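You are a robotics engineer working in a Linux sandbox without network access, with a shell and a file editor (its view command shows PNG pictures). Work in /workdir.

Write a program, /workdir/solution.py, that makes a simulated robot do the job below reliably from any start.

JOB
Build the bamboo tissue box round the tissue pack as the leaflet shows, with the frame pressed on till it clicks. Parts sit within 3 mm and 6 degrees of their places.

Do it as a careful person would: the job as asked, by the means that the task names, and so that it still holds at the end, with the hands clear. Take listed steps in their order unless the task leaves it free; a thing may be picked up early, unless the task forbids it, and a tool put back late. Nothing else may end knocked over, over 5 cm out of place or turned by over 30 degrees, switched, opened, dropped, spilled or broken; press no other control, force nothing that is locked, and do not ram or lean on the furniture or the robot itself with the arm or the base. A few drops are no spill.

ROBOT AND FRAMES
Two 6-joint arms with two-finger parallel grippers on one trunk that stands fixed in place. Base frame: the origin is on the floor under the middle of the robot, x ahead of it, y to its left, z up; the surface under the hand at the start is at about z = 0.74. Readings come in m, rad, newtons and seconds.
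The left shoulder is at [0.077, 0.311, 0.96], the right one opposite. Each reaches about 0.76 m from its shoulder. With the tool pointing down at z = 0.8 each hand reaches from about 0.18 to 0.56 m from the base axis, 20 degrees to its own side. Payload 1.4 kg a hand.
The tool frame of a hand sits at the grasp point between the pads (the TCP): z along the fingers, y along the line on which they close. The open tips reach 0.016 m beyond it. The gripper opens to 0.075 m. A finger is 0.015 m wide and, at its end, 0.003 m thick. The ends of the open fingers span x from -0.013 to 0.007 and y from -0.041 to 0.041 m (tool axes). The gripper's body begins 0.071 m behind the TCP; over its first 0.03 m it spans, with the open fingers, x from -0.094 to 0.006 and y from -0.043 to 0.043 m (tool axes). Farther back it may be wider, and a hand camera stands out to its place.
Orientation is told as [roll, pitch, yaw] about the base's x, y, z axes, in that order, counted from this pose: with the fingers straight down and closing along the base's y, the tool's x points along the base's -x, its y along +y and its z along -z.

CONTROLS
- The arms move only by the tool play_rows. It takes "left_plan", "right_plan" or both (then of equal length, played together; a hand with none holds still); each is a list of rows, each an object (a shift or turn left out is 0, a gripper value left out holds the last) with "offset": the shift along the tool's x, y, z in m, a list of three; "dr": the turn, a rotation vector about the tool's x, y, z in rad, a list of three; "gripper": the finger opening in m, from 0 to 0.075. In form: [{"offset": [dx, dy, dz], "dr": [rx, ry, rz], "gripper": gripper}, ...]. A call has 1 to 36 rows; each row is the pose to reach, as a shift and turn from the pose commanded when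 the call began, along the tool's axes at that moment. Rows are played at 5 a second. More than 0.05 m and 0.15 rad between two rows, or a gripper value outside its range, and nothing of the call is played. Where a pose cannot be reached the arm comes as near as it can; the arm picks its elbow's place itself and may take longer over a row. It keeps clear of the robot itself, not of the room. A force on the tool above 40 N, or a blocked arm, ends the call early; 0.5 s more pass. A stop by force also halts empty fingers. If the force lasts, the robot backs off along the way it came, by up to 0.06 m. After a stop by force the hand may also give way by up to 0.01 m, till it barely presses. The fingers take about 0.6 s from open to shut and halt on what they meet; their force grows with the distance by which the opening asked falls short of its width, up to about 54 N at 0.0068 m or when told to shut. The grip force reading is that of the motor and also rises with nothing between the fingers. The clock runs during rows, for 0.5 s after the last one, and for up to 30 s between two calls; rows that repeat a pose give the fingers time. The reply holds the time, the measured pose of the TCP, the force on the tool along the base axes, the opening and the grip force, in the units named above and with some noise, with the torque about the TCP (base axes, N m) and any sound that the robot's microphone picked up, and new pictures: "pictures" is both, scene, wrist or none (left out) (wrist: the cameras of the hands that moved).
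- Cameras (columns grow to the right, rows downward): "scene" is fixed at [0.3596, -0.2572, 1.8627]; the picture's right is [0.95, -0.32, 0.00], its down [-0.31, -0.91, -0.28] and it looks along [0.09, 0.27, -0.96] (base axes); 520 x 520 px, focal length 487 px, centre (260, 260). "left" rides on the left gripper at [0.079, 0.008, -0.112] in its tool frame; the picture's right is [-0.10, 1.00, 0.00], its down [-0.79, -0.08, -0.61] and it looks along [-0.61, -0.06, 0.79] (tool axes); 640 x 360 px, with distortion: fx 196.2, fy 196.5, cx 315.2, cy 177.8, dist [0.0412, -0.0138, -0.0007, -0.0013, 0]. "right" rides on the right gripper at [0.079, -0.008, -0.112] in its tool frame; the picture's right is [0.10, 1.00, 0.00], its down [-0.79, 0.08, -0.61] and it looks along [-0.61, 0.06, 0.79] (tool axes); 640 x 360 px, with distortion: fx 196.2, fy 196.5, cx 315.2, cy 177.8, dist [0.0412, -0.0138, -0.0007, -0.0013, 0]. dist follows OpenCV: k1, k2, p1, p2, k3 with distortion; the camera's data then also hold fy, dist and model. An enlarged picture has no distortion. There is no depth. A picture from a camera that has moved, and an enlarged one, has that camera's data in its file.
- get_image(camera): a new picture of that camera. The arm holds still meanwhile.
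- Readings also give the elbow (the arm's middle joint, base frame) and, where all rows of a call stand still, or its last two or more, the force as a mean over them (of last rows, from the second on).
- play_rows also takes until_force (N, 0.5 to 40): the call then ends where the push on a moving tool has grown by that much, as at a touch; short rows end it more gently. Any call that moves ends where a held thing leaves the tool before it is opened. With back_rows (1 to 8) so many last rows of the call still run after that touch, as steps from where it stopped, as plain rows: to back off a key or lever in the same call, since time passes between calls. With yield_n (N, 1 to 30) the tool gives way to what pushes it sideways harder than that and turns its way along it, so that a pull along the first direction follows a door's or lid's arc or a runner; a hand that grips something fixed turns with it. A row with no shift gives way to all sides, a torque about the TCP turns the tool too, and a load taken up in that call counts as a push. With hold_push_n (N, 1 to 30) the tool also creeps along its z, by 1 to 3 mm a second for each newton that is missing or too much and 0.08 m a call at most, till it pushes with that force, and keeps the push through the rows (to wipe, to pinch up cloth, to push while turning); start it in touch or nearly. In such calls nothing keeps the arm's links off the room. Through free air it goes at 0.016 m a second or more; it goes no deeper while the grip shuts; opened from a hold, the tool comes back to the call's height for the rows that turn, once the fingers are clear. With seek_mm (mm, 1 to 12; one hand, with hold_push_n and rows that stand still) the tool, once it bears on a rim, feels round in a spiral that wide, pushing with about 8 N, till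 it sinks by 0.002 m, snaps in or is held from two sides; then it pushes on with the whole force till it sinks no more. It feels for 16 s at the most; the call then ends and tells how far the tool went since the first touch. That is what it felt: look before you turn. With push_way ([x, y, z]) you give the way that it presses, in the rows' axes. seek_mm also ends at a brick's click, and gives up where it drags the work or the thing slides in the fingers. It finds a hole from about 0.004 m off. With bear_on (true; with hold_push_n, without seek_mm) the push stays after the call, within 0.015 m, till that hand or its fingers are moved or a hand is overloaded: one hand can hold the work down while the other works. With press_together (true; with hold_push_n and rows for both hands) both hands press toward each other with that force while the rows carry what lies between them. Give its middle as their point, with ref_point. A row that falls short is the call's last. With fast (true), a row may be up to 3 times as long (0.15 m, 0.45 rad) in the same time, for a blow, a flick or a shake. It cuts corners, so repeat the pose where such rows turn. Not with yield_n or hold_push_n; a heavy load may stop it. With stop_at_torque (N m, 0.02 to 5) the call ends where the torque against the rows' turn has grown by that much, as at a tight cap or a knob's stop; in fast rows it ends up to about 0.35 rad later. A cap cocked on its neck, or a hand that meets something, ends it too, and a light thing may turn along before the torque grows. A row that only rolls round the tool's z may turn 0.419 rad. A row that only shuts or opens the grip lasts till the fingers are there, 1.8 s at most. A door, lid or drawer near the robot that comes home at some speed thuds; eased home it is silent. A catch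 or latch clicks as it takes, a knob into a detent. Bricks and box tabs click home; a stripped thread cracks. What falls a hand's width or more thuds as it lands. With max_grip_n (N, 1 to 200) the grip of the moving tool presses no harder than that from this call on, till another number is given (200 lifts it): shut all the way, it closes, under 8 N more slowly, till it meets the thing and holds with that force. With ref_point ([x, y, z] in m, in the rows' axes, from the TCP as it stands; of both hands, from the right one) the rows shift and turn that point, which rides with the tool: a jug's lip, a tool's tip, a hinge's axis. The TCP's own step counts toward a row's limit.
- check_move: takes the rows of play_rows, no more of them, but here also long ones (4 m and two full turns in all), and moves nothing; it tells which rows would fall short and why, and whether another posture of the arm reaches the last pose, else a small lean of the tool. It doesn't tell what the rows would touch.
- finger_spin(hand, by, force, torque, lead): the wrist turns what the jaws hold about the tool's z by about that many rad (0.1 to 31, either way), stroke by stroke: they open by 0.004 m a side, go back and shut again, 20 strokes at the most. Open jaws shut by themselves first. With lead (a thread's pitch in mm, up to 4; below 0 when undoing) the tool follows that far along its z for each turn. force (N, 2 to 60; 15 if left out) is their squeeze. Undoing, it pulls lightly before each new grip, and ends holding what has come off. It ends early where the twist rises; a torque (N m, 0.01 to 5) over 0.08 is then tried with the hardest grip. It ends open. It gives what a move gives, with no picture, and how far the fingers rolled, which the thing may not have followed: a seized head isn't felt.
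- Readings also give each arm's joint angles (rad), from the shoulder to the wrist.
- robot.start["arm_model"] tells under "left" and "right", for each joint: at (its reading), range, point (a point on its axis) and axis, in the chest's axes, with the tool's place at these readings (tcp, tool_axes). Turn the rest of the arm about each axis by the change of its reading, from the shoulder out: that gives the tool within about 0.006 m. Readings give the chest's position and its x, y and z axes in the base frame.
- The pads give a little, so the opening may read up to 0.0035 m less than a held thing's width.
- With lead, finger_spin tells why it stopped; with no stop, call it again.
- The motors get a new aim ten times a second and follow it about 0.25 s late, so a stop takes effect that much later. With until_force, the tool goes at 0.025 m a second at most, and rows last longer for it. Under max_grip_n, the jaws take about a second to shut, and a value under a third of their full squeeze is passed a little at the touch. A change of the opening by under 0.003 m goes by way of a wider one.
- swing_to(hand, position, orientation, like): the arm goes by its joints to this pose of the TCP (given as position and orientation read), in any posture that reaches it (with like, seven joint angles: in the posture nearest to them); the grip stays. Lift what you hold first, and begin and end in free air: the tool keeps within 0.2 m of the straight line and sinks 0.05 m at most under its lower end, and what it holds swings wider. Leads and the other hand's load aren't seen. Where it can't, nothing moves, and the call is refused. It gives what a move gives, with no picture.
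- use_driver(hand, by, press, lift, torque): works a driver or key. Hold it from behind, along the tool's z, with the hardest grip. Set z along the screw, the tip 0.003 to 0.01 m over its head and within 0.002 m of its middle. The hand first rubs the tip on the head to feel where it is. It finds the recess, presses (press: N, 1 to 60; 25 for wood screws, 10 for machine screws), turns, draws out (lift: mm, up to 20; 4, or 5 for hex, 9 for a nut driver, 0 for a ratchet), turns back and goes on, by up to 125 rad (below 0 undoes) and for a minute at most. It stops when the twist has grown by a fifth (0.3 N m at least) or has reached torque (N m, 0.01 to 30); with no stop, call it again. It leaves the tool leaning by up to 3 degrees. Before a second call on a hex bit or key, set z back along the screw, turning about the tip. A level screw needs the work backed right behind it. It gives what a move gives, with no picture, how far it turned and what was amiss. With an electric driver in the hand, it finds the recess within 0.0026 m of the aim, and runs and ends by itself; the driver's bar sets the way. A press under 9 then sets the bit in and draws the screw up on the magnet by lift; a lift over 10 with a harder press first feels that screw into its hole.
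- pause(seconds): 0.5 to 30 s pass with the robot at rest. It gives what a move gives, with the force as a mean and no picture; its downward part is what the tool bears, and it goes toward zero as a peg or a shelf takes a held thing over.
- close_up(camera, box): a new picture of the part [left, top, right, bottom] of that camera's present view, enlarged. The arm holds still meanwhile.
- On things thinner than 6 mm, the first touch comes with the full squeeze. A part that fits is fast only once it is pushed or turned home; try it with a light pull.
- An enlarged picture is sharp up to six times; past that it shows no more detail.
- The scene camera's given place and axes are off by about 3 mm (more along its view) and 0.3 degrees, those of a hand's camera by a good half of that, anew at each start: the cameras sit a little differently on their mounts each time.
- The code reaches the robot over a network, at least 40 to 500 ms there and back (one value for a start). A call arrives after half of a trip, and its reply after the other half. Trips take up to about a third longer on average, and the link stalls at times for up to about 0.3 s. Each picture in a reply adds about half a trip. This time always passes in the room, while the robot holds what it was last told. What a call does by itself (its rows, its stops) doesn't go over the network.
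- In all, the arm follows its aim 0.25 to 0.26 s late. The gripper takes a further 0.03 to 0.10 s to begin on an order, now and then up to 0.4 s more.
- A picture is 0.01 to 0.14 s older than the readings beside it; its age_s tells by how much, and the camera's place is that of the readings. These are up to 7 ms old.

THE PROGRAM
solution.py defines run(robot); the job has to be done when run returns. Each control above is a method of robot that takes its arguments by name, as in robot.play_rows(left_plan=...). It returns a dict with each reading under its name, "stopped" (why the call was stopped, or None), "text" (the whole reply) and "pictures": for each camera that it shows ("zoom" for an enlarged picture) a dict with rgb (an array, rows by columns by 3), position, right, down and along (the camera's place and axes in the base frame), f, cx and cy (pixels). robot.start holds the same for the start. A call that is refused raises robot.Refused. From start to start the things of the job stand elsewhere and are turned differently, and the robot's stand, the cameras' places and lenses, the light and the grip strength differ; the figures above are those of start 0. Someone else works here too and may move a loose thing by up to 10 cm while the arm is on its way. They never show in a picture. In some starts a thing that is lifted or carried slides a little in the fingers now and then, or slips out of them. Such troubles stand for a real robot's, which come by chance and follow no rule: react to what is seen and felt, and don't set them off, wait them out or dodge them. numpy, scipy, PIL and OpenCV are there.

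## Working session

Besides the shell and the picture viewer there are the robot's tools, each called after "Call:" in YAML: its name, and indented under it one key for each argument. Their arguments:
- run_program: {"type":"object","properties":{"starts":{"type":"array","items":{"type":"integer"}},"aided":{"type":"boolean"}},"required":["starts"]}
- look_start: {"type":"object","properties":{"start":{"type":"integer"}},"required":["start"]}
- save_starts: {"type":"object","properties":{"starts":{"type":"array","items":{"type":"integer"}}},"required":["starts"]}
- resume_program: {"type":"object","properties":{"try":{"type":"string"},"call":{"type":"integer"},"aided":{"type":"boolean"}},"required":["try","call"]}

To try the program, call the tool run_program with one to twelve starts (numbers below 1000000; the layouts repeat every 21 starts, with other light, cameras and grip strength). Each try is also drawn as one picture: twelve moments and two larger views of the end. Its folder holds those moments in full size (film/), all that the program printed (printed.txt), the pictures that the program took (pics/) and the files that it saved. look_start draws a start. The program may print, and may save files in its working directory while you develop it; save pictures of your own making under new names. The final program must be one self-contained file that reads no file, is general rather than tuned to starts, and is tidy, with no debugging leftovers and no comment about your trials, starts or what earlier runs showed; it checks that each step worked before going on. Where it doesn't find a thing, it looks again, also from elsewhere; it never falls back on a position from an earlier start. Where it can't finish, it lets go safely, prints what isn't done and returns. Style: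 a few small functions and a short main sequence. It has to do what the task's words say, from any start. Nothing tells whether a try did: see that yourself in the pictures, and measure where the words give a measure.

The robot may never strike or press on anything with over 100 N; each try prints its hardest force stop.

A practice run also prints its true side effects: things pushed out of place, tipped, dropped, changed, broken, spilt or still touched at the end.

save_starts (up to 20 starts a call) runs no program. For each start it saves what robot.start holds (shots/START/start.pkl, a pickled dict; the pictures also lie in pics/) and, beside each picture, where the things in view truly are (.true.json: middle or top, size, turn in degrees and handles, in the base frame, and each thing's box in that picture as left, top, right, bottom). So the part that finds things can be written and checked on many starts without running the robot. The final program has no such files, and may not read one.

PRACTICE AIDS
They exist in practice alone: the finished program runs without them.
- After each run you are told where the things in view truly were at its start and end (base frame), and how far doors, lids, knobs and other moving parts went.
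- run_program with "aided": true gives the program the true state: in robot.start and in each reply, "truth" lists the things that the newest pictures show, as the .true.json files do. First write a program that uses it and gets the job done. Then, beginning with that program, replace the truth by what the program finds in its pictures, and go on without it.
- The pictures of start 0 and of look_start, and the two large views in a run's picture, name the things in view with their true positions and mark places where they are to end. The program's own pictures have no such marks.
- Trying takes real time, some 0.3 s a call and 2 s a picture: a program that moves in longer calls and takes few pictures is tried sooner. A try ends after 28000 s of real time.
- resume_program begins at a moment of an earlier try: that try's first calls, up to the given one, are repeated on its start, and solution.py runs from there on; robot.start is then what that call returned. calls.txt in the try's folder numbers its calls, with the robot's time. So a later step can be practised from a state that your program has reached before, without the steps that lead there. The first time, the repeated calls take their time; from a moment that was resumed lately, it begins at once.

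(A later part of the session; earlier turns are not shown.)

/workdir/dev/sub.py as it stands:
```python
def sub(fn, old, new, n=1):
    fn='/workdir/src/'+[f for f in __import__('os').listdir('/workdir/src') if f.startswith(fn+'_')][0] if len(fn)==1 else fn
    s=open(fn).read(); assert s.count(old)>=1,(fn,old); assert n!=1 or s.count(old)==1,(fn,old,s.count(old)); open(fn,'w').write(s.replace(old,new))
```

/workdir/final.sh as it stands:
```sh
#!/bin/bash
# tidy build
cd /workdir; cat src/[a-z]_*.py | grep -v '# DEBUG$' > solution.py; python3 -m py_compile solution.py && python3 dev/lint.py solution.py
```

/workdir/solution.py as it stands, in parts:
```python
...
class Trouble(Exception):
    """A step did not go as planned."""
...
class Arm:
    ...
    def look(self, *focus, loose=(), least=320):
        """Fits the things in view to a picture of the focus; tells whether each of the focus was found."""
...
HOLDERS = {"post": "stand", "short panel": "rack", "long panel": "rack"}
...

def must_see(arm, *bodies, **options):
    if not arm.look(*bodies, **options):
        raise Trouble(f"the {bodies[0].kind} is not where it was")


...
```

View /workdir/runs/047_start407/film.png

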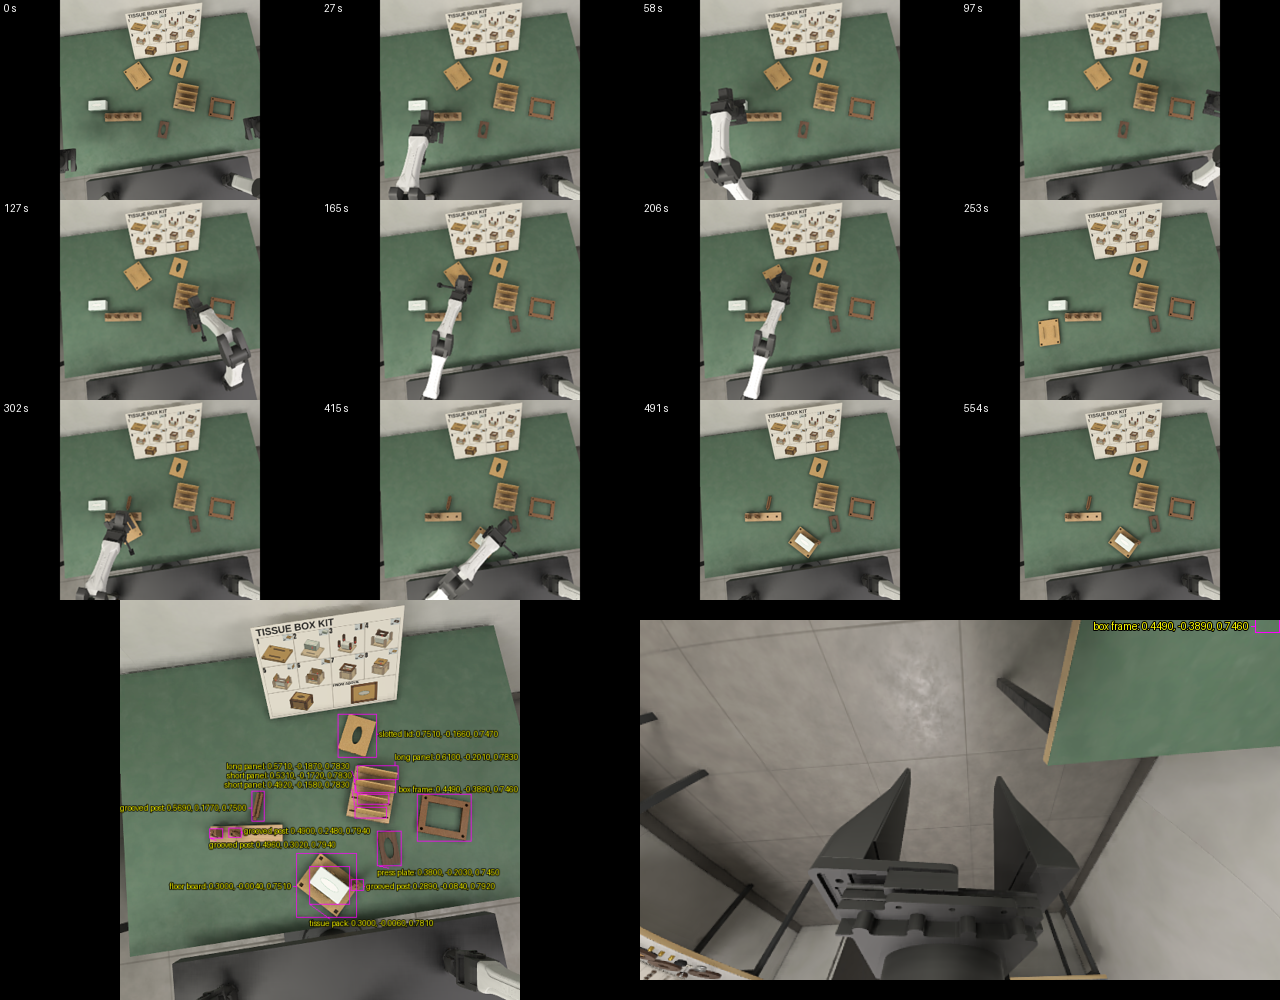

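```bash
cd /workdir && sed -n 118,165p runs/047_start407/calls.txt | tr '\n' ';'; echo; ls runs/047_start407/pics/*.png | xargs -n1 basename | tr '\n' ' '; cat dev/mp.py
```

```text
118 240.2 s pause;119 240.2 s close_up;120 241.5 s play_rows;121 243.5 s play_rows;122 245.0 s play_rows;123 246.5 s play_rows;124 247.7 s play_rows;125 252.9 s play_rows;126 253.0 s get_image;127 254.8 s close_up;128 259.9 s play_rows;129 261.0 s pause;130 261.1 s close_up;131 263.7 s play_rows;132 264.8 s pause;133 264.8 s close_up;134 266.1 s play_rows;135 268.1 s play_rows;136 269.6 s play_rows;137 271.2 s play_rows;138 272.3 s pause;139 272.4 s close_up;140 276.7 s play_rows;141 278.1 s play_rows;142 283.6 s play_rows;143 284.4 s swing_to;144 284.5 s get_image;145 286.2 s close_up;146 286.9 s close_up;147 288.0 s close_up;148 289.1 s close_up;149 290.2 s close_up;150 291.3 s close_up;151 292.4 s close_up;152 293.6 s close_up;153 294.7 s close_up;154 301.9 s play_rows;155 303.0 s pause;156 303.1 s close_up;157 305.5 s play_rows;158 306.6 s pause;159 306.7 s close_up;160 308.0 s play_rows;161 310.0 s play_rows;162 311.5 s play_rows;163 313.1 s play_rows;164 314.2 s pause;165 314.3 s close_up;
000_left.png 000_right.png 000_scene.png 006_scene.png 007_zoom.png 008_zoom.png 009_zoom.png 010_zoom.png 012_zoom.png 013_zoom.png 014_zoom.png 018_zoom.png 020_zoom.png 024_zoom.png 028_zoom.png 032_zoom.png 036_zoom.png 042_zoom.png 044_zoom.png 048_zoom.png 052_zoom.png 056_zoom.png 060_zoom.png 064_zoom.png 067_zoom.png 074_zoom.png 078_zoom.png 085_zoom.png 093_zoom.png 096_zoom.png 105_zoom.png 108_scene.png 109_zoom.png 114_zoom.png 117_zoom.png 124_zoom.png 129_zoom.png 135_zoom.png 141_zoom.png 144_zoom.png 152_scene.png 153_zoom.png 156_zoom.png 159_zoom.png 166_zoom.png 172_scene.png 173_zoom.png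 174_zoom.png 175_zoom.png 176_zoom.png 177_zoom.png 178_zoom.png 179_zoom.png 180_zoom.png 181_zoom.png 185_zoom.png 188_zoom.png 194_zoom.png 198_zoom.png 204_zoom.png 211_zoom.png 214_zoom.png 220_zoom.png 224_zoom.png 227_zoom.png 234_zoom.png 239_zoom.png 242_zoom.png 248_zoom.png 253_zoom.png 256_zoom.png 263_zoom.png 268_zoom.png 271_zoom.png 273_scene.png 276_zoom.png 280_zoom.png 282_scene.png 285_zoom.png 288_zoom.png 291_scene.png 294_zoom.png 297_zoom.png import sys
from PIL import Image, ImageDraw
run, cols, w = sys.argv[1], int(sys.argv[2]), int(sys.argv[3])
import glob
ims=[]
for n in sys.argv[4:]:
    f=glob.glob(f'runs/{run}/pics/{int(n):03d}_*.png')[0]
    im=Image.open(f).convert('RGB'); im=im.resize((w,int(w*im.height/im.width)))
    ImageDraw.Draw(im).text((3,3),n,fill=(255,255,0)); ims.append(im)
h=max(i.height for i in ims); rows=-(-len(ims)//cols)
M=Image.new('RGB',(cols*w,rows*h))
for k,i in enumerate(ims): M.paste(i,(k%cols*w,k//cols*h))
M.save('/tmp/a.jpg',quality=88)
```

```bash
cd /workdir && python3 dev/mp.py 047_start407 3 520 152 156 159 166 172 173 185 188 194
```

```text
(no output)
```

View /tmp/a.jpg

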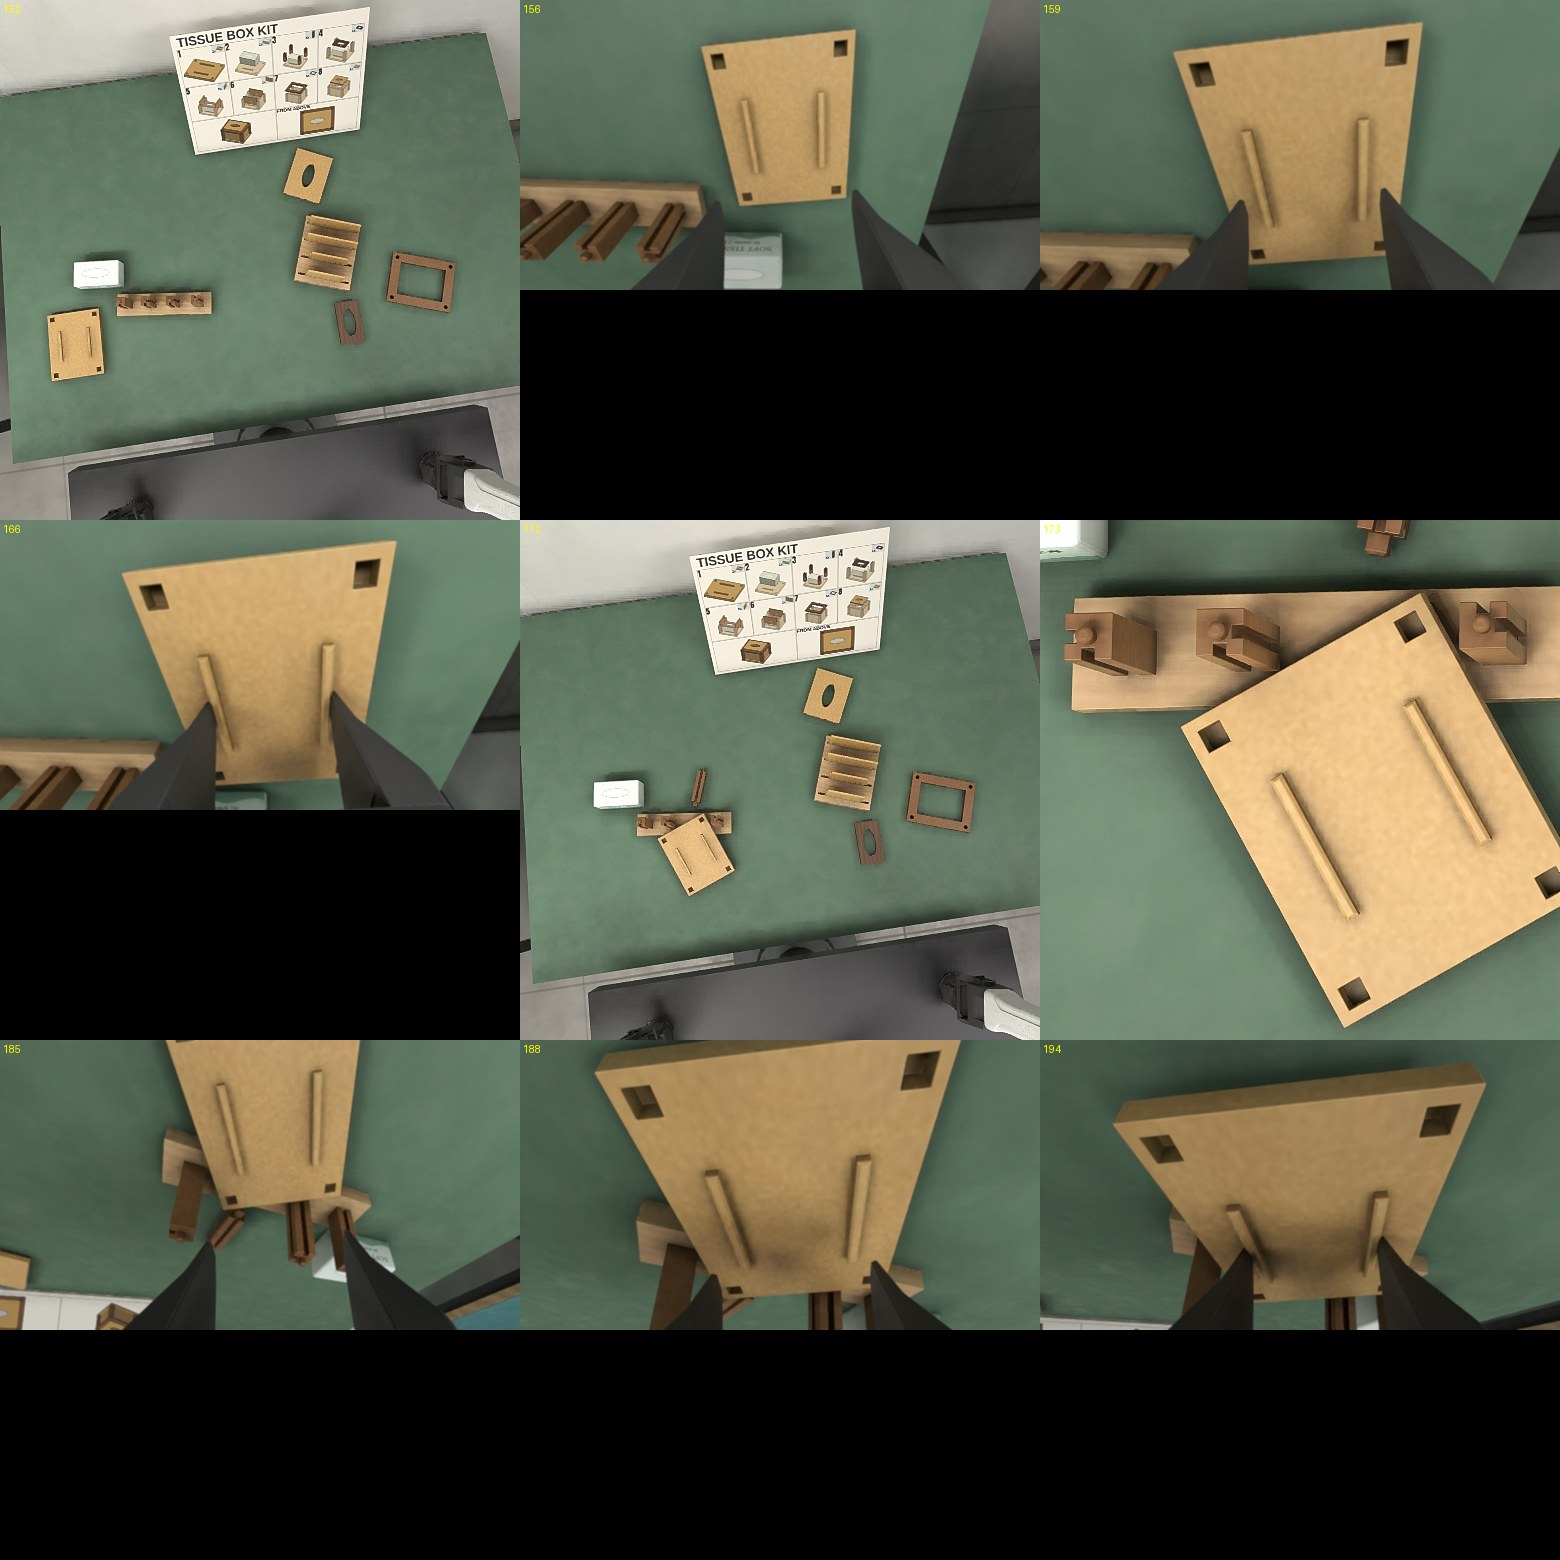

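```bash
cd /workdir && grep -h "TROUBLE" runs/0[34]*/out.txt | sed 's/[0-9.]\+/N/g' | cut -c1-80 | sort | uniq -c | sort -rn | head -30; grep -c "TROUBLE the \(post\|short panel\|long panel\) is not where" runs/0[34]*/out.txt | grep -v ":0"; ls dev/*.py; cat build.sh; cat dev/e21.py
```

```text
    122 TROUBLE the post slipped out
     24 TROUBLE the post faces another way
     20 TROUBLE the post is not where it was
     17 TROUBLE the post has fallen over and cannot be set up
     17 TROUBLE the long is not where it was
     15 TROUBLE the board slipped out
     13 TROUBLE the pack is not where it was
     11 TROUBLE the long does not go in
     10 TROUBLE the post does not go in
     10 TROUBLE the board is not where it was
      8 TROUBLE no way up
      7 TROUBLE the pack slipped out
      7 TROUBLE the long slipped out
      7 TROUBLE the fingers did not close on the long
      6 TROUBLE the pack has been moved
      6 TROUBLE the lid slipped out
      6 TROUBLE the fingers met something above the rack
      6 TROUBLE pulled astray
      5 TROUBLE the post has been moved
      5 TROUBLE stopped in row N (right hand): the force on the tool passed its limit at
      4 TROUBLE the short is not where it was
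      4 TROUBLE the plate slipped out
      4 TROUBLE the long panel does not go in
      4 TROUBLE not found: plate
      4 TROUBLE no room above
      4 TROUBLE no hand can get at the post
      3 TROUBLE the way is out of reach
      3 TROUBLE the post does not sit in its place
      3 TROUBLE the plate does not sit in its place
      2 TROUBLE the short slipped out
runs/032_start144/out.txt:4
runs/033_start163/out.txt:4
runs/033_start164/out.txt:2
runs/035_start5/out.txt:1
runs/036_start17/out.txt:4
runs/036_start9/out.txt:5
dev/b1.py
dev/b2.py
dev/b3.py
dev/cal1.py
dev/cal2.py
dev/cal3.py
dev/cal4.py
dev/cal5.py
dev/cal6.py
dev/cal7.py
dev/col.py
dev/dbg.py
dev/dims.py
dev/e1.py
dev/e10.py
dev/e11.py
dev/e12.py
dev/e13.py
dev/e14.py
dev/e15.py
dev/e16.py
dev/e17.py
dev/e18.py
dev/e19.py
dev/e2.py
dev/e20.py
dev/e21.py
dev/e3.py
dev/e4.py
dev/e5.py
dev/e6.py
dev/e7.py
dev/e8.py
dev/e9.py
dev/fallen.py
dev/fing.py
dev/fing2.py
dev/fing3.py
dev/fing4.py
dev/gripgeo.py
dev/inhand.py
dev/layouts.py
dev/lib.py
dev/lint.py
dev/margins.py
dev/mock.py
dev/mont.py
dev/mp.py
dev/pulls.py
dev/reach.py
dev/rec.py
dev/rec2.py
dev/replay.py
dev/s_panel.py
dev/solution_034.py
dev/solution_041.py
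dev/sub.py
dev/t_arm.py
dev/t_bias.py
dev/t_col.py
dev/t_ends.py
dev/t_ends2.py
dev/t_ends3.py
dev/t_ends4.py
dev/t_ends5.py
dev/t_fall2.py
dev/t_fall3.py
dev/t_fall4.py
dev/t_fall5.py
dev/t_fall6.py
dev/t_fallen.py
dev/t_far.py
dev/t_fit.py
dev/t_gro.py
dev/t_gro2.py
dev/t_gro3.py
dev/t_gro4.py
dev/t_kin.py
dev/t_lean.py
dev/t_lid.py
dev/t_lying.py
dev/t_ov.py
dev/t_pack.py
dev/t_pack2.py
dev/t_panel.py
dev/t_plan.py
dev/t_site.py
dev/t_slid.py
dev/t_surv.py
dev/t_tow.py
dev/tab.py
dev/tries.py
dev/v_cls.py
dev/v_corner.py
dev/v_pfit.py
dev/v_strip.py
#!/bin/bash
# usage: build.sh [experiment]
cd /workdir; cat src/[a-y]_*.py ${1:-src/z_run.py} dev/dbg.py > solution.py; python3 -m py_compile solution.py

_Search=Search; INJ=[False]
class Search(_Search):
    def __init__(self, kind, seat):
        super().__init__(kind, seat)
        if INJ[0]:
            r=np.random.default_rng(int(time.time()*1000)%100000)
            self.aim=np.array([r.choice([-1,1])*r.uniform(0.0025,0.004), r.choice([-1,1])*r.uniform(0.0012,0.0022), 0])
            print("INJECT", self.aim*1000)
_lower=lower_in; DONE=set()
def lower_in(arm, base, place):
    if arm.load.kind in PANELS and base.kind=="board" and id(arm.load) not in DONE:
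        DONE.add(id(arm.load))
        for k in range(3):
            if k: arm.steer(shifted(arm.tool, Z*0.085))
            INJ[0]=True
            try: _lower(arm, base, place)
            finally: INJ[0]=False
        arm.robot.get_image(camera=arm.hand)
    else: _lower(arm, base, place)


def run(robot):
    builder = Builder(robot)
    steps = [("find the kit", builder.find_kit), ("lay the floor board", builder.lay_board)]
    steps += [(f"fit the {kind}" if len(places) == 1 else f"fit {kind} {k + 1} of {len(places)}", functools.partial(builder.fit, kind))
              for kind, places in PLACES.items() for k in range(len(places))]
    steps.insert(-1, ("press the frame home", builder.click_frame))
    try:
        while steps:
            builder.attempt(steps[0][1])
            del steps[0]
    except Trouble as trouble:
        print(f"Stopped, as {trouble}. Not done: {', '.join(name for name, _ in steps)}.")
    for step in (builder.withdraw, builder.put_back_holders, builder.withdraw):
        try:
            builder.attempt(step)
        except Trouble as trouble:
            print(f"Not tidied up, as {trouble}.")
```

```bash
cd /workdir && cp solution.py dev/solution_047.py && cat > /tmp/ed.py <<'EOF'
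exec(open('dev/sub.py').read())
sub('g', '''def must_see(arm, *bodies, **options):
    if not arm.look(*bodies, **options):
        raise Trouble(f"the {bodies[0].kind} is not where it was")
''', '''def must_see(arm, body, *others, **options):
    """Looks at a body; a post or a panel that is not in its place is from then on sought as a fallen one."""
    if not arm.look(body, *others, **options):
        if body.kind in HOLDERS:
            body.base, body.fallen = None, True
        raise Trouble(f"the {body.kind} is not where it was")
''')
EOF
python3 /tmp/ed.py && ./final.sh && diff solution.py dev/solution_047.py
```

```text
2152 lines; longest 140 ; prints 2
1645,1650c1645,1647
< def must_see(arm, body, *others, **options):
<     """Looks at a body; a post or a panel that is not in its place is from then on sought as a fallen one."""
<     if not arm.look(body, *others, **options):
<         if body.kind in HOLDERS:
<             body.base, body.fallen = None, True
<         raise Trouble(f"the {body.kind} is not where it was")
---
> def must_see(arm, *bodies, **options):
>     if not arm.look(*bodies, **options):
>         raise Trouble(f"the {bodies[0].kind} is not where it was")
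```

Call:
run_program:
  starts: [407,411,412,413,414,415,416,417,418,419,420,421]

```text
start 407: the program ran to its end; ended at 912 s after 547 calls; force stops 0; side effects: none; picture: runs/048_start407/film.png
truly, at the start (base frame, m): floor board middle [0.734, 0.1, 0.751], turned 27.0 degrees; grooved post middle [0.496, 0.303, 0.794], turned -97.0 degrees; grooved post middle [0.49, 0.248, 0.794], turned -7.0 degrees; grooved post middle [0.483, 0.193, 0.794], turned -7.0 degrees; grooved post middle [0.476, 0.139, 0.794], turned 83.0 degrees; short panel middle [0.492, -0.158, 0.783], turned -110.0 degrees; short panel middle [0.531, -0.172, 0.783], turned -110.0 degrees; long panel middle [0.571, -0.187, 0.783], turned -110.0 degrees; long panel middle [0.61, -0.201, 0.783], turned -110.0 degrees; tissue pack middle [0.576, 0.363, 0.765], turned -95.0 degrees; press plate middle [0.374, -0.01, 0.745], turned 161.0 degrees; slotted lid middle [0.751, -0.166, 0.747], turned -26.0 degrees; box frame middle [0.449, -0.389, 0.746], turned -109.0 degrees; post stand middle [0.486, 0.221, 0.749], turned -97.0 degrees; panel rack middle [0.551, -0.179, 0.75], turned -110.0 degrees
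truly, at the end (base frame, m): floor board middle [0.302, -0.003, 0.751], turned 45.0 degrees; grooved post middle [0.292, -0.083, 0.792], turned -134.0 degrees; short panel middle [0.257, -0.049, 0.793], turned 135.0 degrees; short panel middle [0.347, 0.042, 0.793], turned 135.0 degrees; long panel middle [0.337, -0.038, 0.793], turned -135.0 degrees; long panel middle [0.267, 0.031, 0.793], turned -135.0 degrees; tissue pack middle [0.302, -0.004, 0.781], turned -134.0 degrees; press plate middle [0.301, -0.004, 0.811], turned -135.0 degrees; slotted lid middle [0.303, -0.003, 0.844], turned 45.0 degrees; box frame middle [0.302, -0.003, 0.837], turned -135.0 degrees

start 411: the program ran to its end; ended at 811 s after 469 calls; force stops 0; side effects: none; picture: runs/048_start411/film.png
truly, at the start (base frame, m): floor board middle [0.322, -0.024, 0.751], turned 163.0 degrees; grooved post middle [0.49, 0.313, 0.794], turned -75.0 degrees; grooved post middle [0.504, 0.26, 0.794], turned 15.0 degrees; grooved post middle [0.518, 0.206, 0.794], turned 15.0 degrees; grooved post middle [0.532, 0.153, 0.794], turned 105.0 degrees; short panel middle [0.488, -0.199, 0.783], turned -88.0 degrees; short panel middle [0.53, -0.197, 0.783], turned -88.0 degrees; long panel middle [0.572, -0.195, 0.783], turned -88.0 degrees; long panel middle [0.614, -0.194, 0.783], turned -88.0 degrees; tissue pack middle [0.665, 0.329, 0.765], turned 145.0 degrees; press plate middle [0.503, 0.452, 0.745], turned 81.0 degrees; slotted lid middle [0.621, 0.013, 0.747], turned -101.0 degrees; box frame middle [0.614, -0.364, 0.746], turned -84.0 degrees; post stand middle [0.511, 0.233, 0.749], turned -75.0 degrees; panel rack middle [0.551, -0.196, 0.75], turned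 -88.0 degrees
truly, at the end (base frame, m): floor board middle [0.309, -0.004, 0.751], turned -135.0 degrees; grooved post middle [0.299, -0.084, 0.792], turned -134.0 degrees; grooved post middle [0.32, 0.076, 0.792], turned 45.0 degrees; grooved post middle [0.23, -0.015, 0.792], turned 134.0 degrees; short panel middle [0.264, -0.05, 0.793], turned 135.0 degrees; short panel middle [0.355, 0.041, 0.793], turned 135.0 degrees; long panel middle [0.344, -0.039, 0.793], turned 45.0 degrees; long panel middle [0.275, 0.03, 0.793], turned 45.0 degrees; tissue pack middle [0.308, -0.004, 0.781], turned 45.0 degrees; press plate middle [0.309, -0.005, 0.811], turned 45.0 degrees; slotted lid middle [0.309, -0.005, 0.844], turned -135.0 degrees; box frame middle [0.309, -0.004, 0.837], turned -135.0 degrees

start 412: the program ran to its end; ended at 840 s after 451 calls; force stops 0; side effects: none; picture: runs/048_start412/film.png
truly, at the start (base frame, m): floor board middle [0.468, -0.092, 0.751], turned 14.0 degrees; grooved post middle [0.456, 0.193, 0.794], turned -58.0 degrees; grooved post middle [0.485, 0.146, 0.794], turned 32.0 degrees; grooved post middle [0.514, 0.099, 0.794], turned 32.0 degrees; grooved post middle [0.542, 0.052, 0.794], turned 122.0 degrees; short panel middle [0.435, -0.258, 0.783], turned -87.0 degrees; short panel middle [0.477, -0.255, 0.783], turned -87.0 degrees; long panel middle [0.519, -0.253, 0.783], turned -87.0 degrees; long panel middle [0.561, -0.251, 0.783], turned -87.0 degrees; tissue pack middle [0.383, 0.368, 0.765], turned 2.0 degrees; press plate middle [0.724, 0.08, 0.745], turned -92.0 degrees; slotted lid middle [0.71, 0.363, 0.747], turned -59.0 degrees; box frame middle [0.57, -0.418, 0.746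], turned -15.0 degrees; panel rack middle [0.498, -0.254, 0.75], turned -87.0 degrees; post stand middle [0.499, 0.123, 0.749], turned -58.0 degrees
truly, at the end (base frame, m): floor board middle [0.296, 0.002, 0.751], turned 45.0 degrees; grooved post middle [0.286, -0.078, 0.792], turned -135.0 degrees; grooved post middle [0.377, 0.013, 0.792], turned -45.0 degrees; grooved post middle [0.307, 0.082, 0.792], turned 45.0 degrees; grooved post middle [0.217, -0.009, 0.792], turned 135.0 degrees; short panel middle [0.252, -0.043, 0.793], turned 135.0 degrees; short panel middle [0.342, 0.048, 0.793], turned 135.0 degrees; long panel middle [0.332, -0.032, 0.793], turned 45.0 degrees; long panel middle [0.262, 0.037, 0.793], turned 45.0 degrees; tissue pack middle [0.295, 0.002, 0.781], turned 45.0 degrees; press plate middle [0.295, 0.002, 0.811], turned -135.0 degrees; slotted lid middle [0.296, 0.002, 0.844], turned 46.0 degrees; box frame middle [0.296, 0.002, 0.837], turned 45.0 degrees

start 413: the program ran to its end; ended at 932 s after 474 calls; force stops 0; side effects: none; picture: runs/048_start413/film.png
truly, at the start (base frame, m): floor board middle [0.385, -0.03, 0.751], turned 101.0 degrees; grooved post middle [0.465, 0.427, 0.794], turned -90.0 degrees; grooved post middle [0.465, 0.372, 0.794], turned 0.0 degrees; grooved post middle [0.465, 0.317, 0.794], turned 0.0 degrees; grooved post middle [0.465, 0.262, 0.794], turned 90.0 degrees; short panel middle [0.537, -0.106, 0.783], turned -60.0 degrees; short panel middle [0.574, -0.085, 0.783], turned -60.0 degrees; long panel middle [0.61, -0.064, 0.783], turned -60.0 degrees; long panel middle [0.647, -0.043, 0.783], turned -60.0 degrees; tissue pack middle [0.422, 0.159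, 0.765], turned 140.0 degrees; press plate middle [0.546, 0.309, 0.745], turned 88.0 degrees; slotted lid middle [0.649, 0.379, 0.747], turned -88.0 degrees; box frame middle [0.549, -0.305, 0.746], turned 20.0 degrees; post stand middle [0.465, 0.345, 0.749], turned -90.0 degrees; panel rack middle [0.592, -0.074, 0.75], turned -60.0 degrees
truly, at the end (base frame, m): floor board middle [0.301, -0.002, 0.751], turned 45.0 degrees; grooved post middle [0.311, 0.078, 0.792], turned 44.0 degrees; grooved post middle [0.291, -0.082, 0.792], turned -134.0 degrees; grooved post middle [0.221, -0.013, 0.792], turned 136.0 degrees; short panel middle [0.346, 0.044, 0.793], turned -45.0 degrees; short panel middle [0.256, -0.047, 0.793], turned 135.0 degrees; long panel middle [0.266, 0.033, 0.793], turned -134.0 degrees; long panel middle [0.336, -0.036, 0.793], turned -134.0 degrees; tissue pack middle [0.301, -0.003, 0.781], turned 46.0 degrees; press plate middle [0.301, -0.003, 0.811], turned 45.0 degrees; slotted lid middle [0.3, -0.003, 0.844], turned -135.0 degrees; box frame middle [0.301, -0.002, 0.837], turned 45.0 degrees

start 414: the program ran to its end; ended at 1033 s after 566 calls; force stops 0; side effects: none; picture: runs/048_start414/film.png
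truly, at the start (base frame, m): floor board middle [0.478, -0.103, 0.751], turned -151.0 degrees; grooved post middle [0.52, 0.195, 0.794], turned -78.0 degrees; grooved post middle [0.532, 0.141, 0.794], turned 12.0 degrees; grooved post middle [0.544, 0.087, 0.794], turned 12.0 degrees; grooved post middle [0.556, 0.034, 0.794], turned 102.0 degrees; short panel middle [0.394, -0.307, 0.783], turned -79.0 degrees; short panel middle [0.436, -0.298, 0.783], turned -79.0 degrees; long panel middle [0.477, -0.29, 0.783], turned -79.0 degrees; long panel middle [0.518, -0.282, 0.783], turned -79.0 degrees; tissue pack middle [0.678, -0.037, 0.765], turned 49.0 degrees; press plate middle [0.278, 0.019, 0.745], turned -54.0 degrees; slotted lid middle [0.752, 0.171, 0.747], turned -106.0 degrees; box frame middle [0.43, -0.457, 0.746], turned 177.0 degrees; panel rack middle [0.456, -0.294, 0.75], turned -79.0 degrees
truly, at the end (base frame, m): floor board middle [0.302, -0.002, 0.751], turned -135.0 degrees; grooved post middle [0.291, -0.082, 0.792], turned -136.0 degrees; grooved post middle [0.383, 0.008, 0.792], turned -45.0 degrees; grooved post middle [0.314, 0.078, 0.792], turned 45.0 degrees; grooved post middle [0.222, -0.012, 0.792], turned 134.0 degrees; short panel middle [0.257, -0.048, 0.793], turned 135.0 degrees; short panel middle [0.348, 0.043, 0.793], turned 134.0 degrees; long panel middle [0.337, -0.038, 0.793], turned 45.0 degrees; long panel middle [0.268, 0.032, 0.793], turned 45.0 degrees; tissue pack middle [0.303, -0.002, 0.781], turned 45.0 degrees; press plate middle [0.301, -0.002, 0.811], turned 45.0 degrees; slotted lid middle [0.303, -0.002, 0.844], turned -135.0 degrees; box frame middle [0.302, -0.002, 0.837], turned -136.0 degrees

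start 415: the program ran to its end; ended at 782 s after 485 calls; force stops 0; side effects: none; picture: runs/048_start415/film.png
truly, at the start (base frame, m): floor board middle [0.581, 0.128, 0.751], turned 157.0 degrees; grooved post middle [0.463, 0.452, 0.794], turned -99.0 degrees; grooved post middle [0.455, 0.398, 0.794], turned -9.0 degrees; grooved post middle [0.447, 0.344, 0.794], turned -9.0 degrees; grooved post middle [0.439, 0.289, 0.794], turned 81.0 degrees; short panel middle [0.463, -0.08, 0.783], turned -91.0 degrees; short panel middle [0.505, -0.081, 0.783], turned -91.0 degrees; long panel middle [0.547, -0.081, 0.783], turned -91.0 degrees; long panel middle [0.589, -0.082, 0.783], turned -91.0 degrees; tissue pack middle [0.415, 0.186, 0.765], turned -85.0 degrees; press plate middle [0.711, 0.362, 0.745], turned 24.0 degrees; slotted lid middle [0.76, 0.052, 0.747], turned 97.0 degrees; box frame middle [0.567, -0.287, 0.746], turned 94.0 degrees; post stand middle [0.451, 0.371, 0.749], turned -99.0 degrees; panel rack middle [0.526, -0.081, 0.75], turned -91.0 degrees
truly, at the end (base frame, m): floor board middle [0.302, 0.003, 0.751], turned 45.0 degrees; grooved post middle [0.222, -0.009, 0.792], turned 135.0 degrees; grooved post middle [0.381, 0.014, 0.792], turned -47.0 degrees; grooved post middle [0.292, -0.077, 0.792], turned -133.0 degrees; grooved post middle [0.312, 0.083, 0.792], turned 45.0 degrees; short panel middle [0.346, 0.049, 0.793], turned -45.0 degrees; short panel middle [0.256, -0.043, 0.793], turned -44.0 degrees; long panel middle [0.267, 0.038, 0.793], turned -135.0 degrees; long panel middle [0.336, -0.031, 0.793], turned -134.0 degrees; tissue pack middle [0.301, 0.002, 0.781], turned -135.0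 degrees; press plate middle [0.301, 0.003, 0.811], turned -134.0 degrees; slotted lid middle [0.301, 0.003, 0.844], turned 46.0 degrees; box frame middle [0.302, 0.003, 0.837], turned 46.0 degrees

start 416: the program ran to its end; ended at 871 s after 508 calls; force stops 0; side effects: none; picture: runs/048_start416/film.png
truly, at the start (base frame, m): floor board middle [0.619, -0.023, 0.751], turned 118.0 degrees; grooved post middle [0.457, 0.354, 0.794], turned -110.0 degrees; grooved post middle [0.439, 0.302, 0.794], turned -20.0 degrees; grooved post middle [0.42, 0.25, 0.794], turned -20.0 degrees; grooved post middle [0.402, 0.198, 0.794], turned 70.0 degrees; short panel middle [0.451, -0.218, 0.783], turned -94.0 degrees; short panel middle [0.492, -0.221, 0.783], turned -94.0 degrees; long panel middle [0.534, -0.224, 0.783], turned -94.0 degrees; long panel middle [0.576, -0.228, 0.783], turned -94.0 degrees; tissue pack middle [0.565, 0.184, 0.765], turned 135.0 degrees; press plate middle [0.678, 0.44, 0.745], turned -180.0 degrees; slotted lid middle [0.71, 0.16, 0.747], turned 93.0 degrees; box frame middle [0.477, -0.422, 0.746], turned 19.0 degrees; post stand middle [0.429, 0.276, 0.749], turned -110.0 degrees; panel rack middle [0.513, -0.223, 0.75], turned -94.0 degrees
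truly, at the end (base frame, m): floor board middle [0.303, 0.006, 0.751], turned -136.0 degrees; grooved post middle [0.223, -0.004, 0.792], turned 133.0 degrees; grooved post middle [0.314, 0.086, 0.792], turned 46.0 degrees; grooved post middle [0.383, 0.016, 0.792], turned -45.0 degrees; grooved post middle [0.291, -0.074, 0.792], turned -136.0 degrees; short panel middle [0.257, -0.039, 0.793], turned 134.0 degrees; short panel middle [0.349, 0.051, 0.793], turned 135.0 degrees; long panel middle [0.338, -0.029, 0.793], turned 44.0 degrees; long panel middle [0.269, 0.041, 0.793], turned 44.0 degrees; tissue pack middle [0.303, 0.006, 0.781], turned -136.0 degrees; press plate middle [0.302, 0.006, 0.811], turned 44.0 degrees; slotted lid middle [0.303, 0.006, 0.844], turned -136.0 degrees; box frame middle [0.303, 0.006, 0.837], turned 44.0 degrees

start 417: the program ran to its end; ended at 734 s after 457 calls; force stops 0; side effects: none; picture: runs/048_start417/film.png
truly, at the start (base frame, m): floor board middle [0.46, 0.102, 0.751], turned 74.0 degrees; grooved post middle [0.496, 0.41, 0.794], turned -87.0 degrees; grooved post middle [0.499, 0.355, 0.794], turned 3.0 degrees; grooved post middle [0.502, 0.3, 0.794], turned 3.0 degrees; grooved post middle [0.506, 0.245, 0.794], turned 93.0 degrees; short panel middle [0.452, -0.095, 0.783], turned -90.0 degrees; short panel middle [0.494, -0.095, 0.783], turned -90.0 degrees; long panel middle [0.536, -0.095, 0.783], turned -90.0 degrees; long panel middle [0.578, -0.095, 0.783], turned -90.0 degrees; tissue pack middle [0.683, 0.307, 0.765], turned -19.0 degrees; press plate middle [0.609, 0.494, 0.745], turned 78.0 degrees; slotted lid middle [0.664, 0.147, 0.747], turned 69.0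 degrees; box frame middle [0.582, -0.296, 0.746], turned 143.0 degrees; panel rack middle [0.515, -0.095, 0.75], turned -90.0 degrees; post stand middle [0.501, 0.327, 0.749], turned -87.0 degrees
truly, at the end (base frame, m): floor board middle [0.295, -0.002, 0.751], turned 45.0 degrees; grooved post middle [0.286, -0.082, 0.792], turned -136.0 degrees; grooved post middle [0.376, 0.009, 0.792], turned -44.0 degrees; grooved post middle [0.305, 0.079, 0.792], turned 45.0 degrees; grooved post middle [0.216, -0.013, 0.792], turned 135.0 degrees; short panel middle [0.251, -0.047, 0.793], turned 136.0 degrees; short panel middle [0.34, 0.045, 0.793], turned 135.0 degrees; long panel middle [0.331, -0.037, 0.793], turned 45.0 degrees; long panel middle [0.261, 0.034, 0.793], turned -135.0 degrees; tissue pack middle [0.295, -0.002, 0.781], turned -134.0 degrees; press plate middle [0.296, 0.0, 0.811], turned -134.0 degrees; slotted lid middle [0.295, -0.001, 0.844], turned 45.0 degrees; box frame middle [0.295, -0.002, 0.837], turned -134.0 degrees

start 418: the program ran to its end; ended at 1060 s after 666 calls; force stops 0; side effects: none; picture: runs/048_start418/film.png
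truly, at the start (base frame, m): floor board middle [0.613, 0.123, 0.751], turned 107.0 degrees; grooved post middle [0.472, 0.428, 0.794], turned -87.0 degrees; grooved post middle [0.475, 0.373, 0.794], turned 3.0 degrees; grooved post middle [0.478, 0.318, 0.794], turned 3.0 degrees; grooved post middle [0.482, 0.263, 0.794], turned 93.0 degrees; short panel middle [0.47, -0.078, 0.783], turned -93.0 degrees; short panel middle [0.512, -0.08, 0.783], turned -93.0 degrees; long panel middle [0.554, -0.083, 0.783], turned -93.0 degrees; long panel middle [0.596, -0.085, 0.783], turned -93.0 degrees; tissue pack middle [0.455, 0.154, 0.765], turned -134.0 degrees; press plate middle [0.342, 0.485, 0.745], turned -37.0 degrees; slotted lid middle [0.631, 0.405, 0.747], turned 112.0 degrees; box frame middle [0.44, -0.299, 0.746], turned 38.0 degrees; post stand middle [0.477, 0.345, 0.749], turned -87.0 degrees; panel rack middle [0.533, -0.082, 0.75], turned -93.0 degrees
truly, at the end (base frame, m): floor board middle [0.297, 0.001, 0.751], turned 45.0 degrees; grooved post middle [0.287, -0.079, 0.792], turned -135.0 degrees; grooved post middle [0.377, 0.012, 0.792], turned -45.0 degrees; grooved post middle [0.307, 0.081, 0.792], turned 44.0 degrees; grooved post middle [0.217, -0.009, 0.792], turned 135.0 degrees; short panel middle [0.253, -0.044, 0.793], turned 135.0 degrees; short panel middle [0.343, 0.047, 0.793], turned 135.0 degrees; long panel middle [0.333, -0.033, 0.793], turned -135.0 degrees; long panel middle [0.262, 0.037, 0.793], turned -135.0 degrees; tissue pack middle [0.298, 0.001, 0.781], turned -135.0 degrees; press plate middle [0.298, 0.002, 0.811], turned -135.0 degrees; slotted lid middle [0.297, 0.001, 0.844], turned -135.0 degrees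; box frame middle [0.297, 0.001, 0.837], turned 45.0 degrees

start 419: the program ran to its end; ended at 886 s after 489 calls; force stops 0; side effects: none; picture: runs/048_start419/film.png
truly, at the start (base frame, m): floor board middle [0.555, 0.115, 0.751], turned 175.0 degrees; grooved post middle [0.414, 0.321, 0.794], turned -97.0 degrees; grooved post middle [0.407, 0.266, 0.794], turned -7.0 degrees; grooved post middle [0.4, 0.212, 0.794], turned -7.0 degrees; grooved post middle [0.393, 0.157, 0.794], turned 83.0 degrees; short panel middle [0.464, -0.118, 0.783], turned -95.0 degrees; short panel middle [0.506, -0.122, 0.783], turned -95.0 degrees; long panel middle [0.548, -0.125, 0.783], turned -95.0 degrees; long panel middle [0.59, -0.129, 0.783], turned -95.0 degrees; tissue pack middle [0.694, -0.008, 0.765], turned -1.0 degrees; press plate middle [0.591, 0.352, 0.745], turned -179.0 degrees; slotted lid middle [0.761, 0.178, 0.747], turned -89.0 degrees; box frame middle [0.477, -0.349, 0.746], turned 21.0 degrees; panel rack middle [0.527, -0.124, 0.75], turned -95.0 degrees; post stand middle [0.403, 0.239, 0.749], turned -97.0 degrees
truly, at the end (base frame, m): floor board middle [0.307, -0.005, 0.751], turned -135.0 degrees; grooved post middle [0.317, 0.076, 0.793], turned 46.0 degrees; grooved post middle [0.387, 0.006, 0.792], turned -45.0 degrees; grooved post middle [0.297, -0.085, 0.792], turned -135.0 degrees; short panel middle [0.262, -0.051, 0.793], turned 136.0 degrees; short panel middle [0.353, 0.04, 0.793], turned 135.0 degrees; long panel middle [0.342, -0.04, 0.793], turned -135.0 degrees; long panel middle [0.272, 0.03, 0.793], turned -134.0 degrees; tissue pack middle [0.307, -0.006, 0.781], turned 45.0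 degrees; press plate middle [0.306, -0.006, 0.811], turned -135.0 degrees; slotted lid middle [0.307, -0.004, 0.844], turned 46.0 degrees; box frame middle [0.307, -0.005, 0.837], turned 46.0 degrees

start 420: the program ran to its end; ended at 886 s after 440 calls; force stops 0; side effects: none; picture: runs/048_start420/film.png
truly, at the start (base frame, m): floor board middle [0.537, 0.045, 0.751], turned 155.0 degrees; grooved post middle [0.408, 0.348, 0.794], turned -77.0 degrees; grooved post middle [0.421, 0.294, 0.794], turned 13.0 degrees; grooved post middle [0.434, 0.241, 0.794], turned 13.0 degrees; grooved post middle [0.446, 0.187, 0.794], turned 103.0 degrees; short panel middle [0.464, -0.153, 0.783], turned -115.0 degrees; short panel middle [0.503, -0.17, 0.783], turned -115.0 degrees; long panel middle [0.541, -0.188, 0.783], turned -115.0 degrees; long panel middle [0.579, -0.205, 0.783], turned -115.0 degrees; tissue pack middle [0.717, 0.124, 0.765], turned 113.0 degrees; press plate middle [0.554, 0.342, 0.745], turned -4.0 degrees; slotted lid middle [0.758, -0.108, 0.747], turned 142.0 degrees; box frame middle [0.564, -0.369, 0.746], turned 174.0 degrees; post stand middle [0.427, 0.268, 0.749], turned -77.0 degrees; panel rack middle [0.522, -0.179, 0.75], turned -115.0 degrees
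truly, at the end (base frame, m): floor board middle [0.303, 0.002, 0.751], turned -135.0 degrees; grooved post middle [0.293, -0.078, 0.792], turned -135.0 degrees; grooved post middle [0.383, 0.013, 0.792], turned -45.0 degrees; grooved post middle [0.314, 0.082, 0.792], turned 45.0 degrees; grooved post middle [0.223, -0.009, 0.792], turned 132.0 degrees; short panel middle [0.258, -0.044, 0.793], turned 136.0 degrees; short panel middle [0.349, 0.047, 0.793], turned 135.0 degrees; long panel middle [0.338, -0.032, 0.793], turned -135.0 degrees; long panel middle [0.269, 0.037, 0.793], turned -135.0 degrees; tissue pack middle [0.304, 0.001, 0.781], turned 45.0 degrees; press plate middle [0.303, 0.002, 0.811], turned 45.0 degrees; slotted lid middle [0.304, 0.002, 0.844], turned -135.0 degrees; box frame middle [0.303, 0.002, 0.837], turned -135.0 degrees

start 421: the program ran to its end; ended at 439 s after 284 calls; force stops 0; side effects: none; picture: runs/048_start421/film.png
truly, at the start (base frame, m): floor board middle [0.604, -0.033, 0.751], turned 111.0 degrees; grooved post middle [0.478, 0.292, 0.794], turned -102.0 degrees; grooved post middle [0.466, 0.238, 0.794], turned -12.0 degrees; grooved post middle [0.455, 0.184, 0.794], turned -12.0 degrees; grooved post middle [0.443, 0.13, 0.794], turned 78.0 degrees; short panel middle [0.412, -0.225, 0.783], turned -88.0 degrees; short panel middle [0.454, -0.224, 0.783], turned -88.0 degrees; long panel middle [0.496, -0.222, 0.783], turned -88.0 degrees; long panel middle [0.538, -0.22, 0.783], turned -88.0 degrees; tissue pack middle [0.737, -0.093, 0.765], turned 89.0 degrees; press plate middle [0.749, 0.349, 0.745], turned -169.0 degrees; slotted lid middle [0.708, 0.226, 0.747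], turned 93.0 degrees; box frame middle [0.583, -0.405, 0.746], turned -85.0 degrees; post stand middle [0.461, 0.211, 0.749], turned -102.0 degrees; panel rack middle [0.475, -0.223, 0.75], turned -88.0 degrees
truly, at the end (base frame, m): floor board middle [0.459, 0.341, 0.763], turned -162.0 degrees; grooved post middle [0.605, 0.245, 0.75], turned -69.0 degrees; grooved post middle [0.466, 0.238, 0.794], turned -12.0 degrees; grooved post middle [0.455, 0.184, 0.794], turned -12.0 degrees; grooved post middle [0.443, 0.13, 0.794], turned 78.0 degrees; short panel middle [0.412, -0.225, 0.783], turned -88.0 degrees; short panel middle [0.454, -0.224, 0.783], turned -88.0 degrees; long panel middle [0.496, -0.222, 0.783], turned -88.0 degrees; long panel middle [0.538, -0.22, 0.783], turned -88.0 degrees; tissue pack middle [0.737, -0.093, 0.765], turned 89.0 degrees; press plate middle [0.749, 0.349, 0.745], turned -169.0 degrees; slotted lid middle [0.708, 0.226, 0.747], turned 93.0 degrees; box frame middle [0.583, -0.405, 0.746], turned -85.0 degrees
Stopped, as no hand can get at the board. Not done: lay the floor board, fit the pack, fit post 1 of 4, fit post 2 of 4, fit post 3 of 4, fit post 4 of 4, fit the plate, fit short panel 1 of 2, fit short panel 2 of 2, fit long panel 1 of 2, fit long panel 2 of 2, fit the frame, press the frame home, fit the lid.
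```

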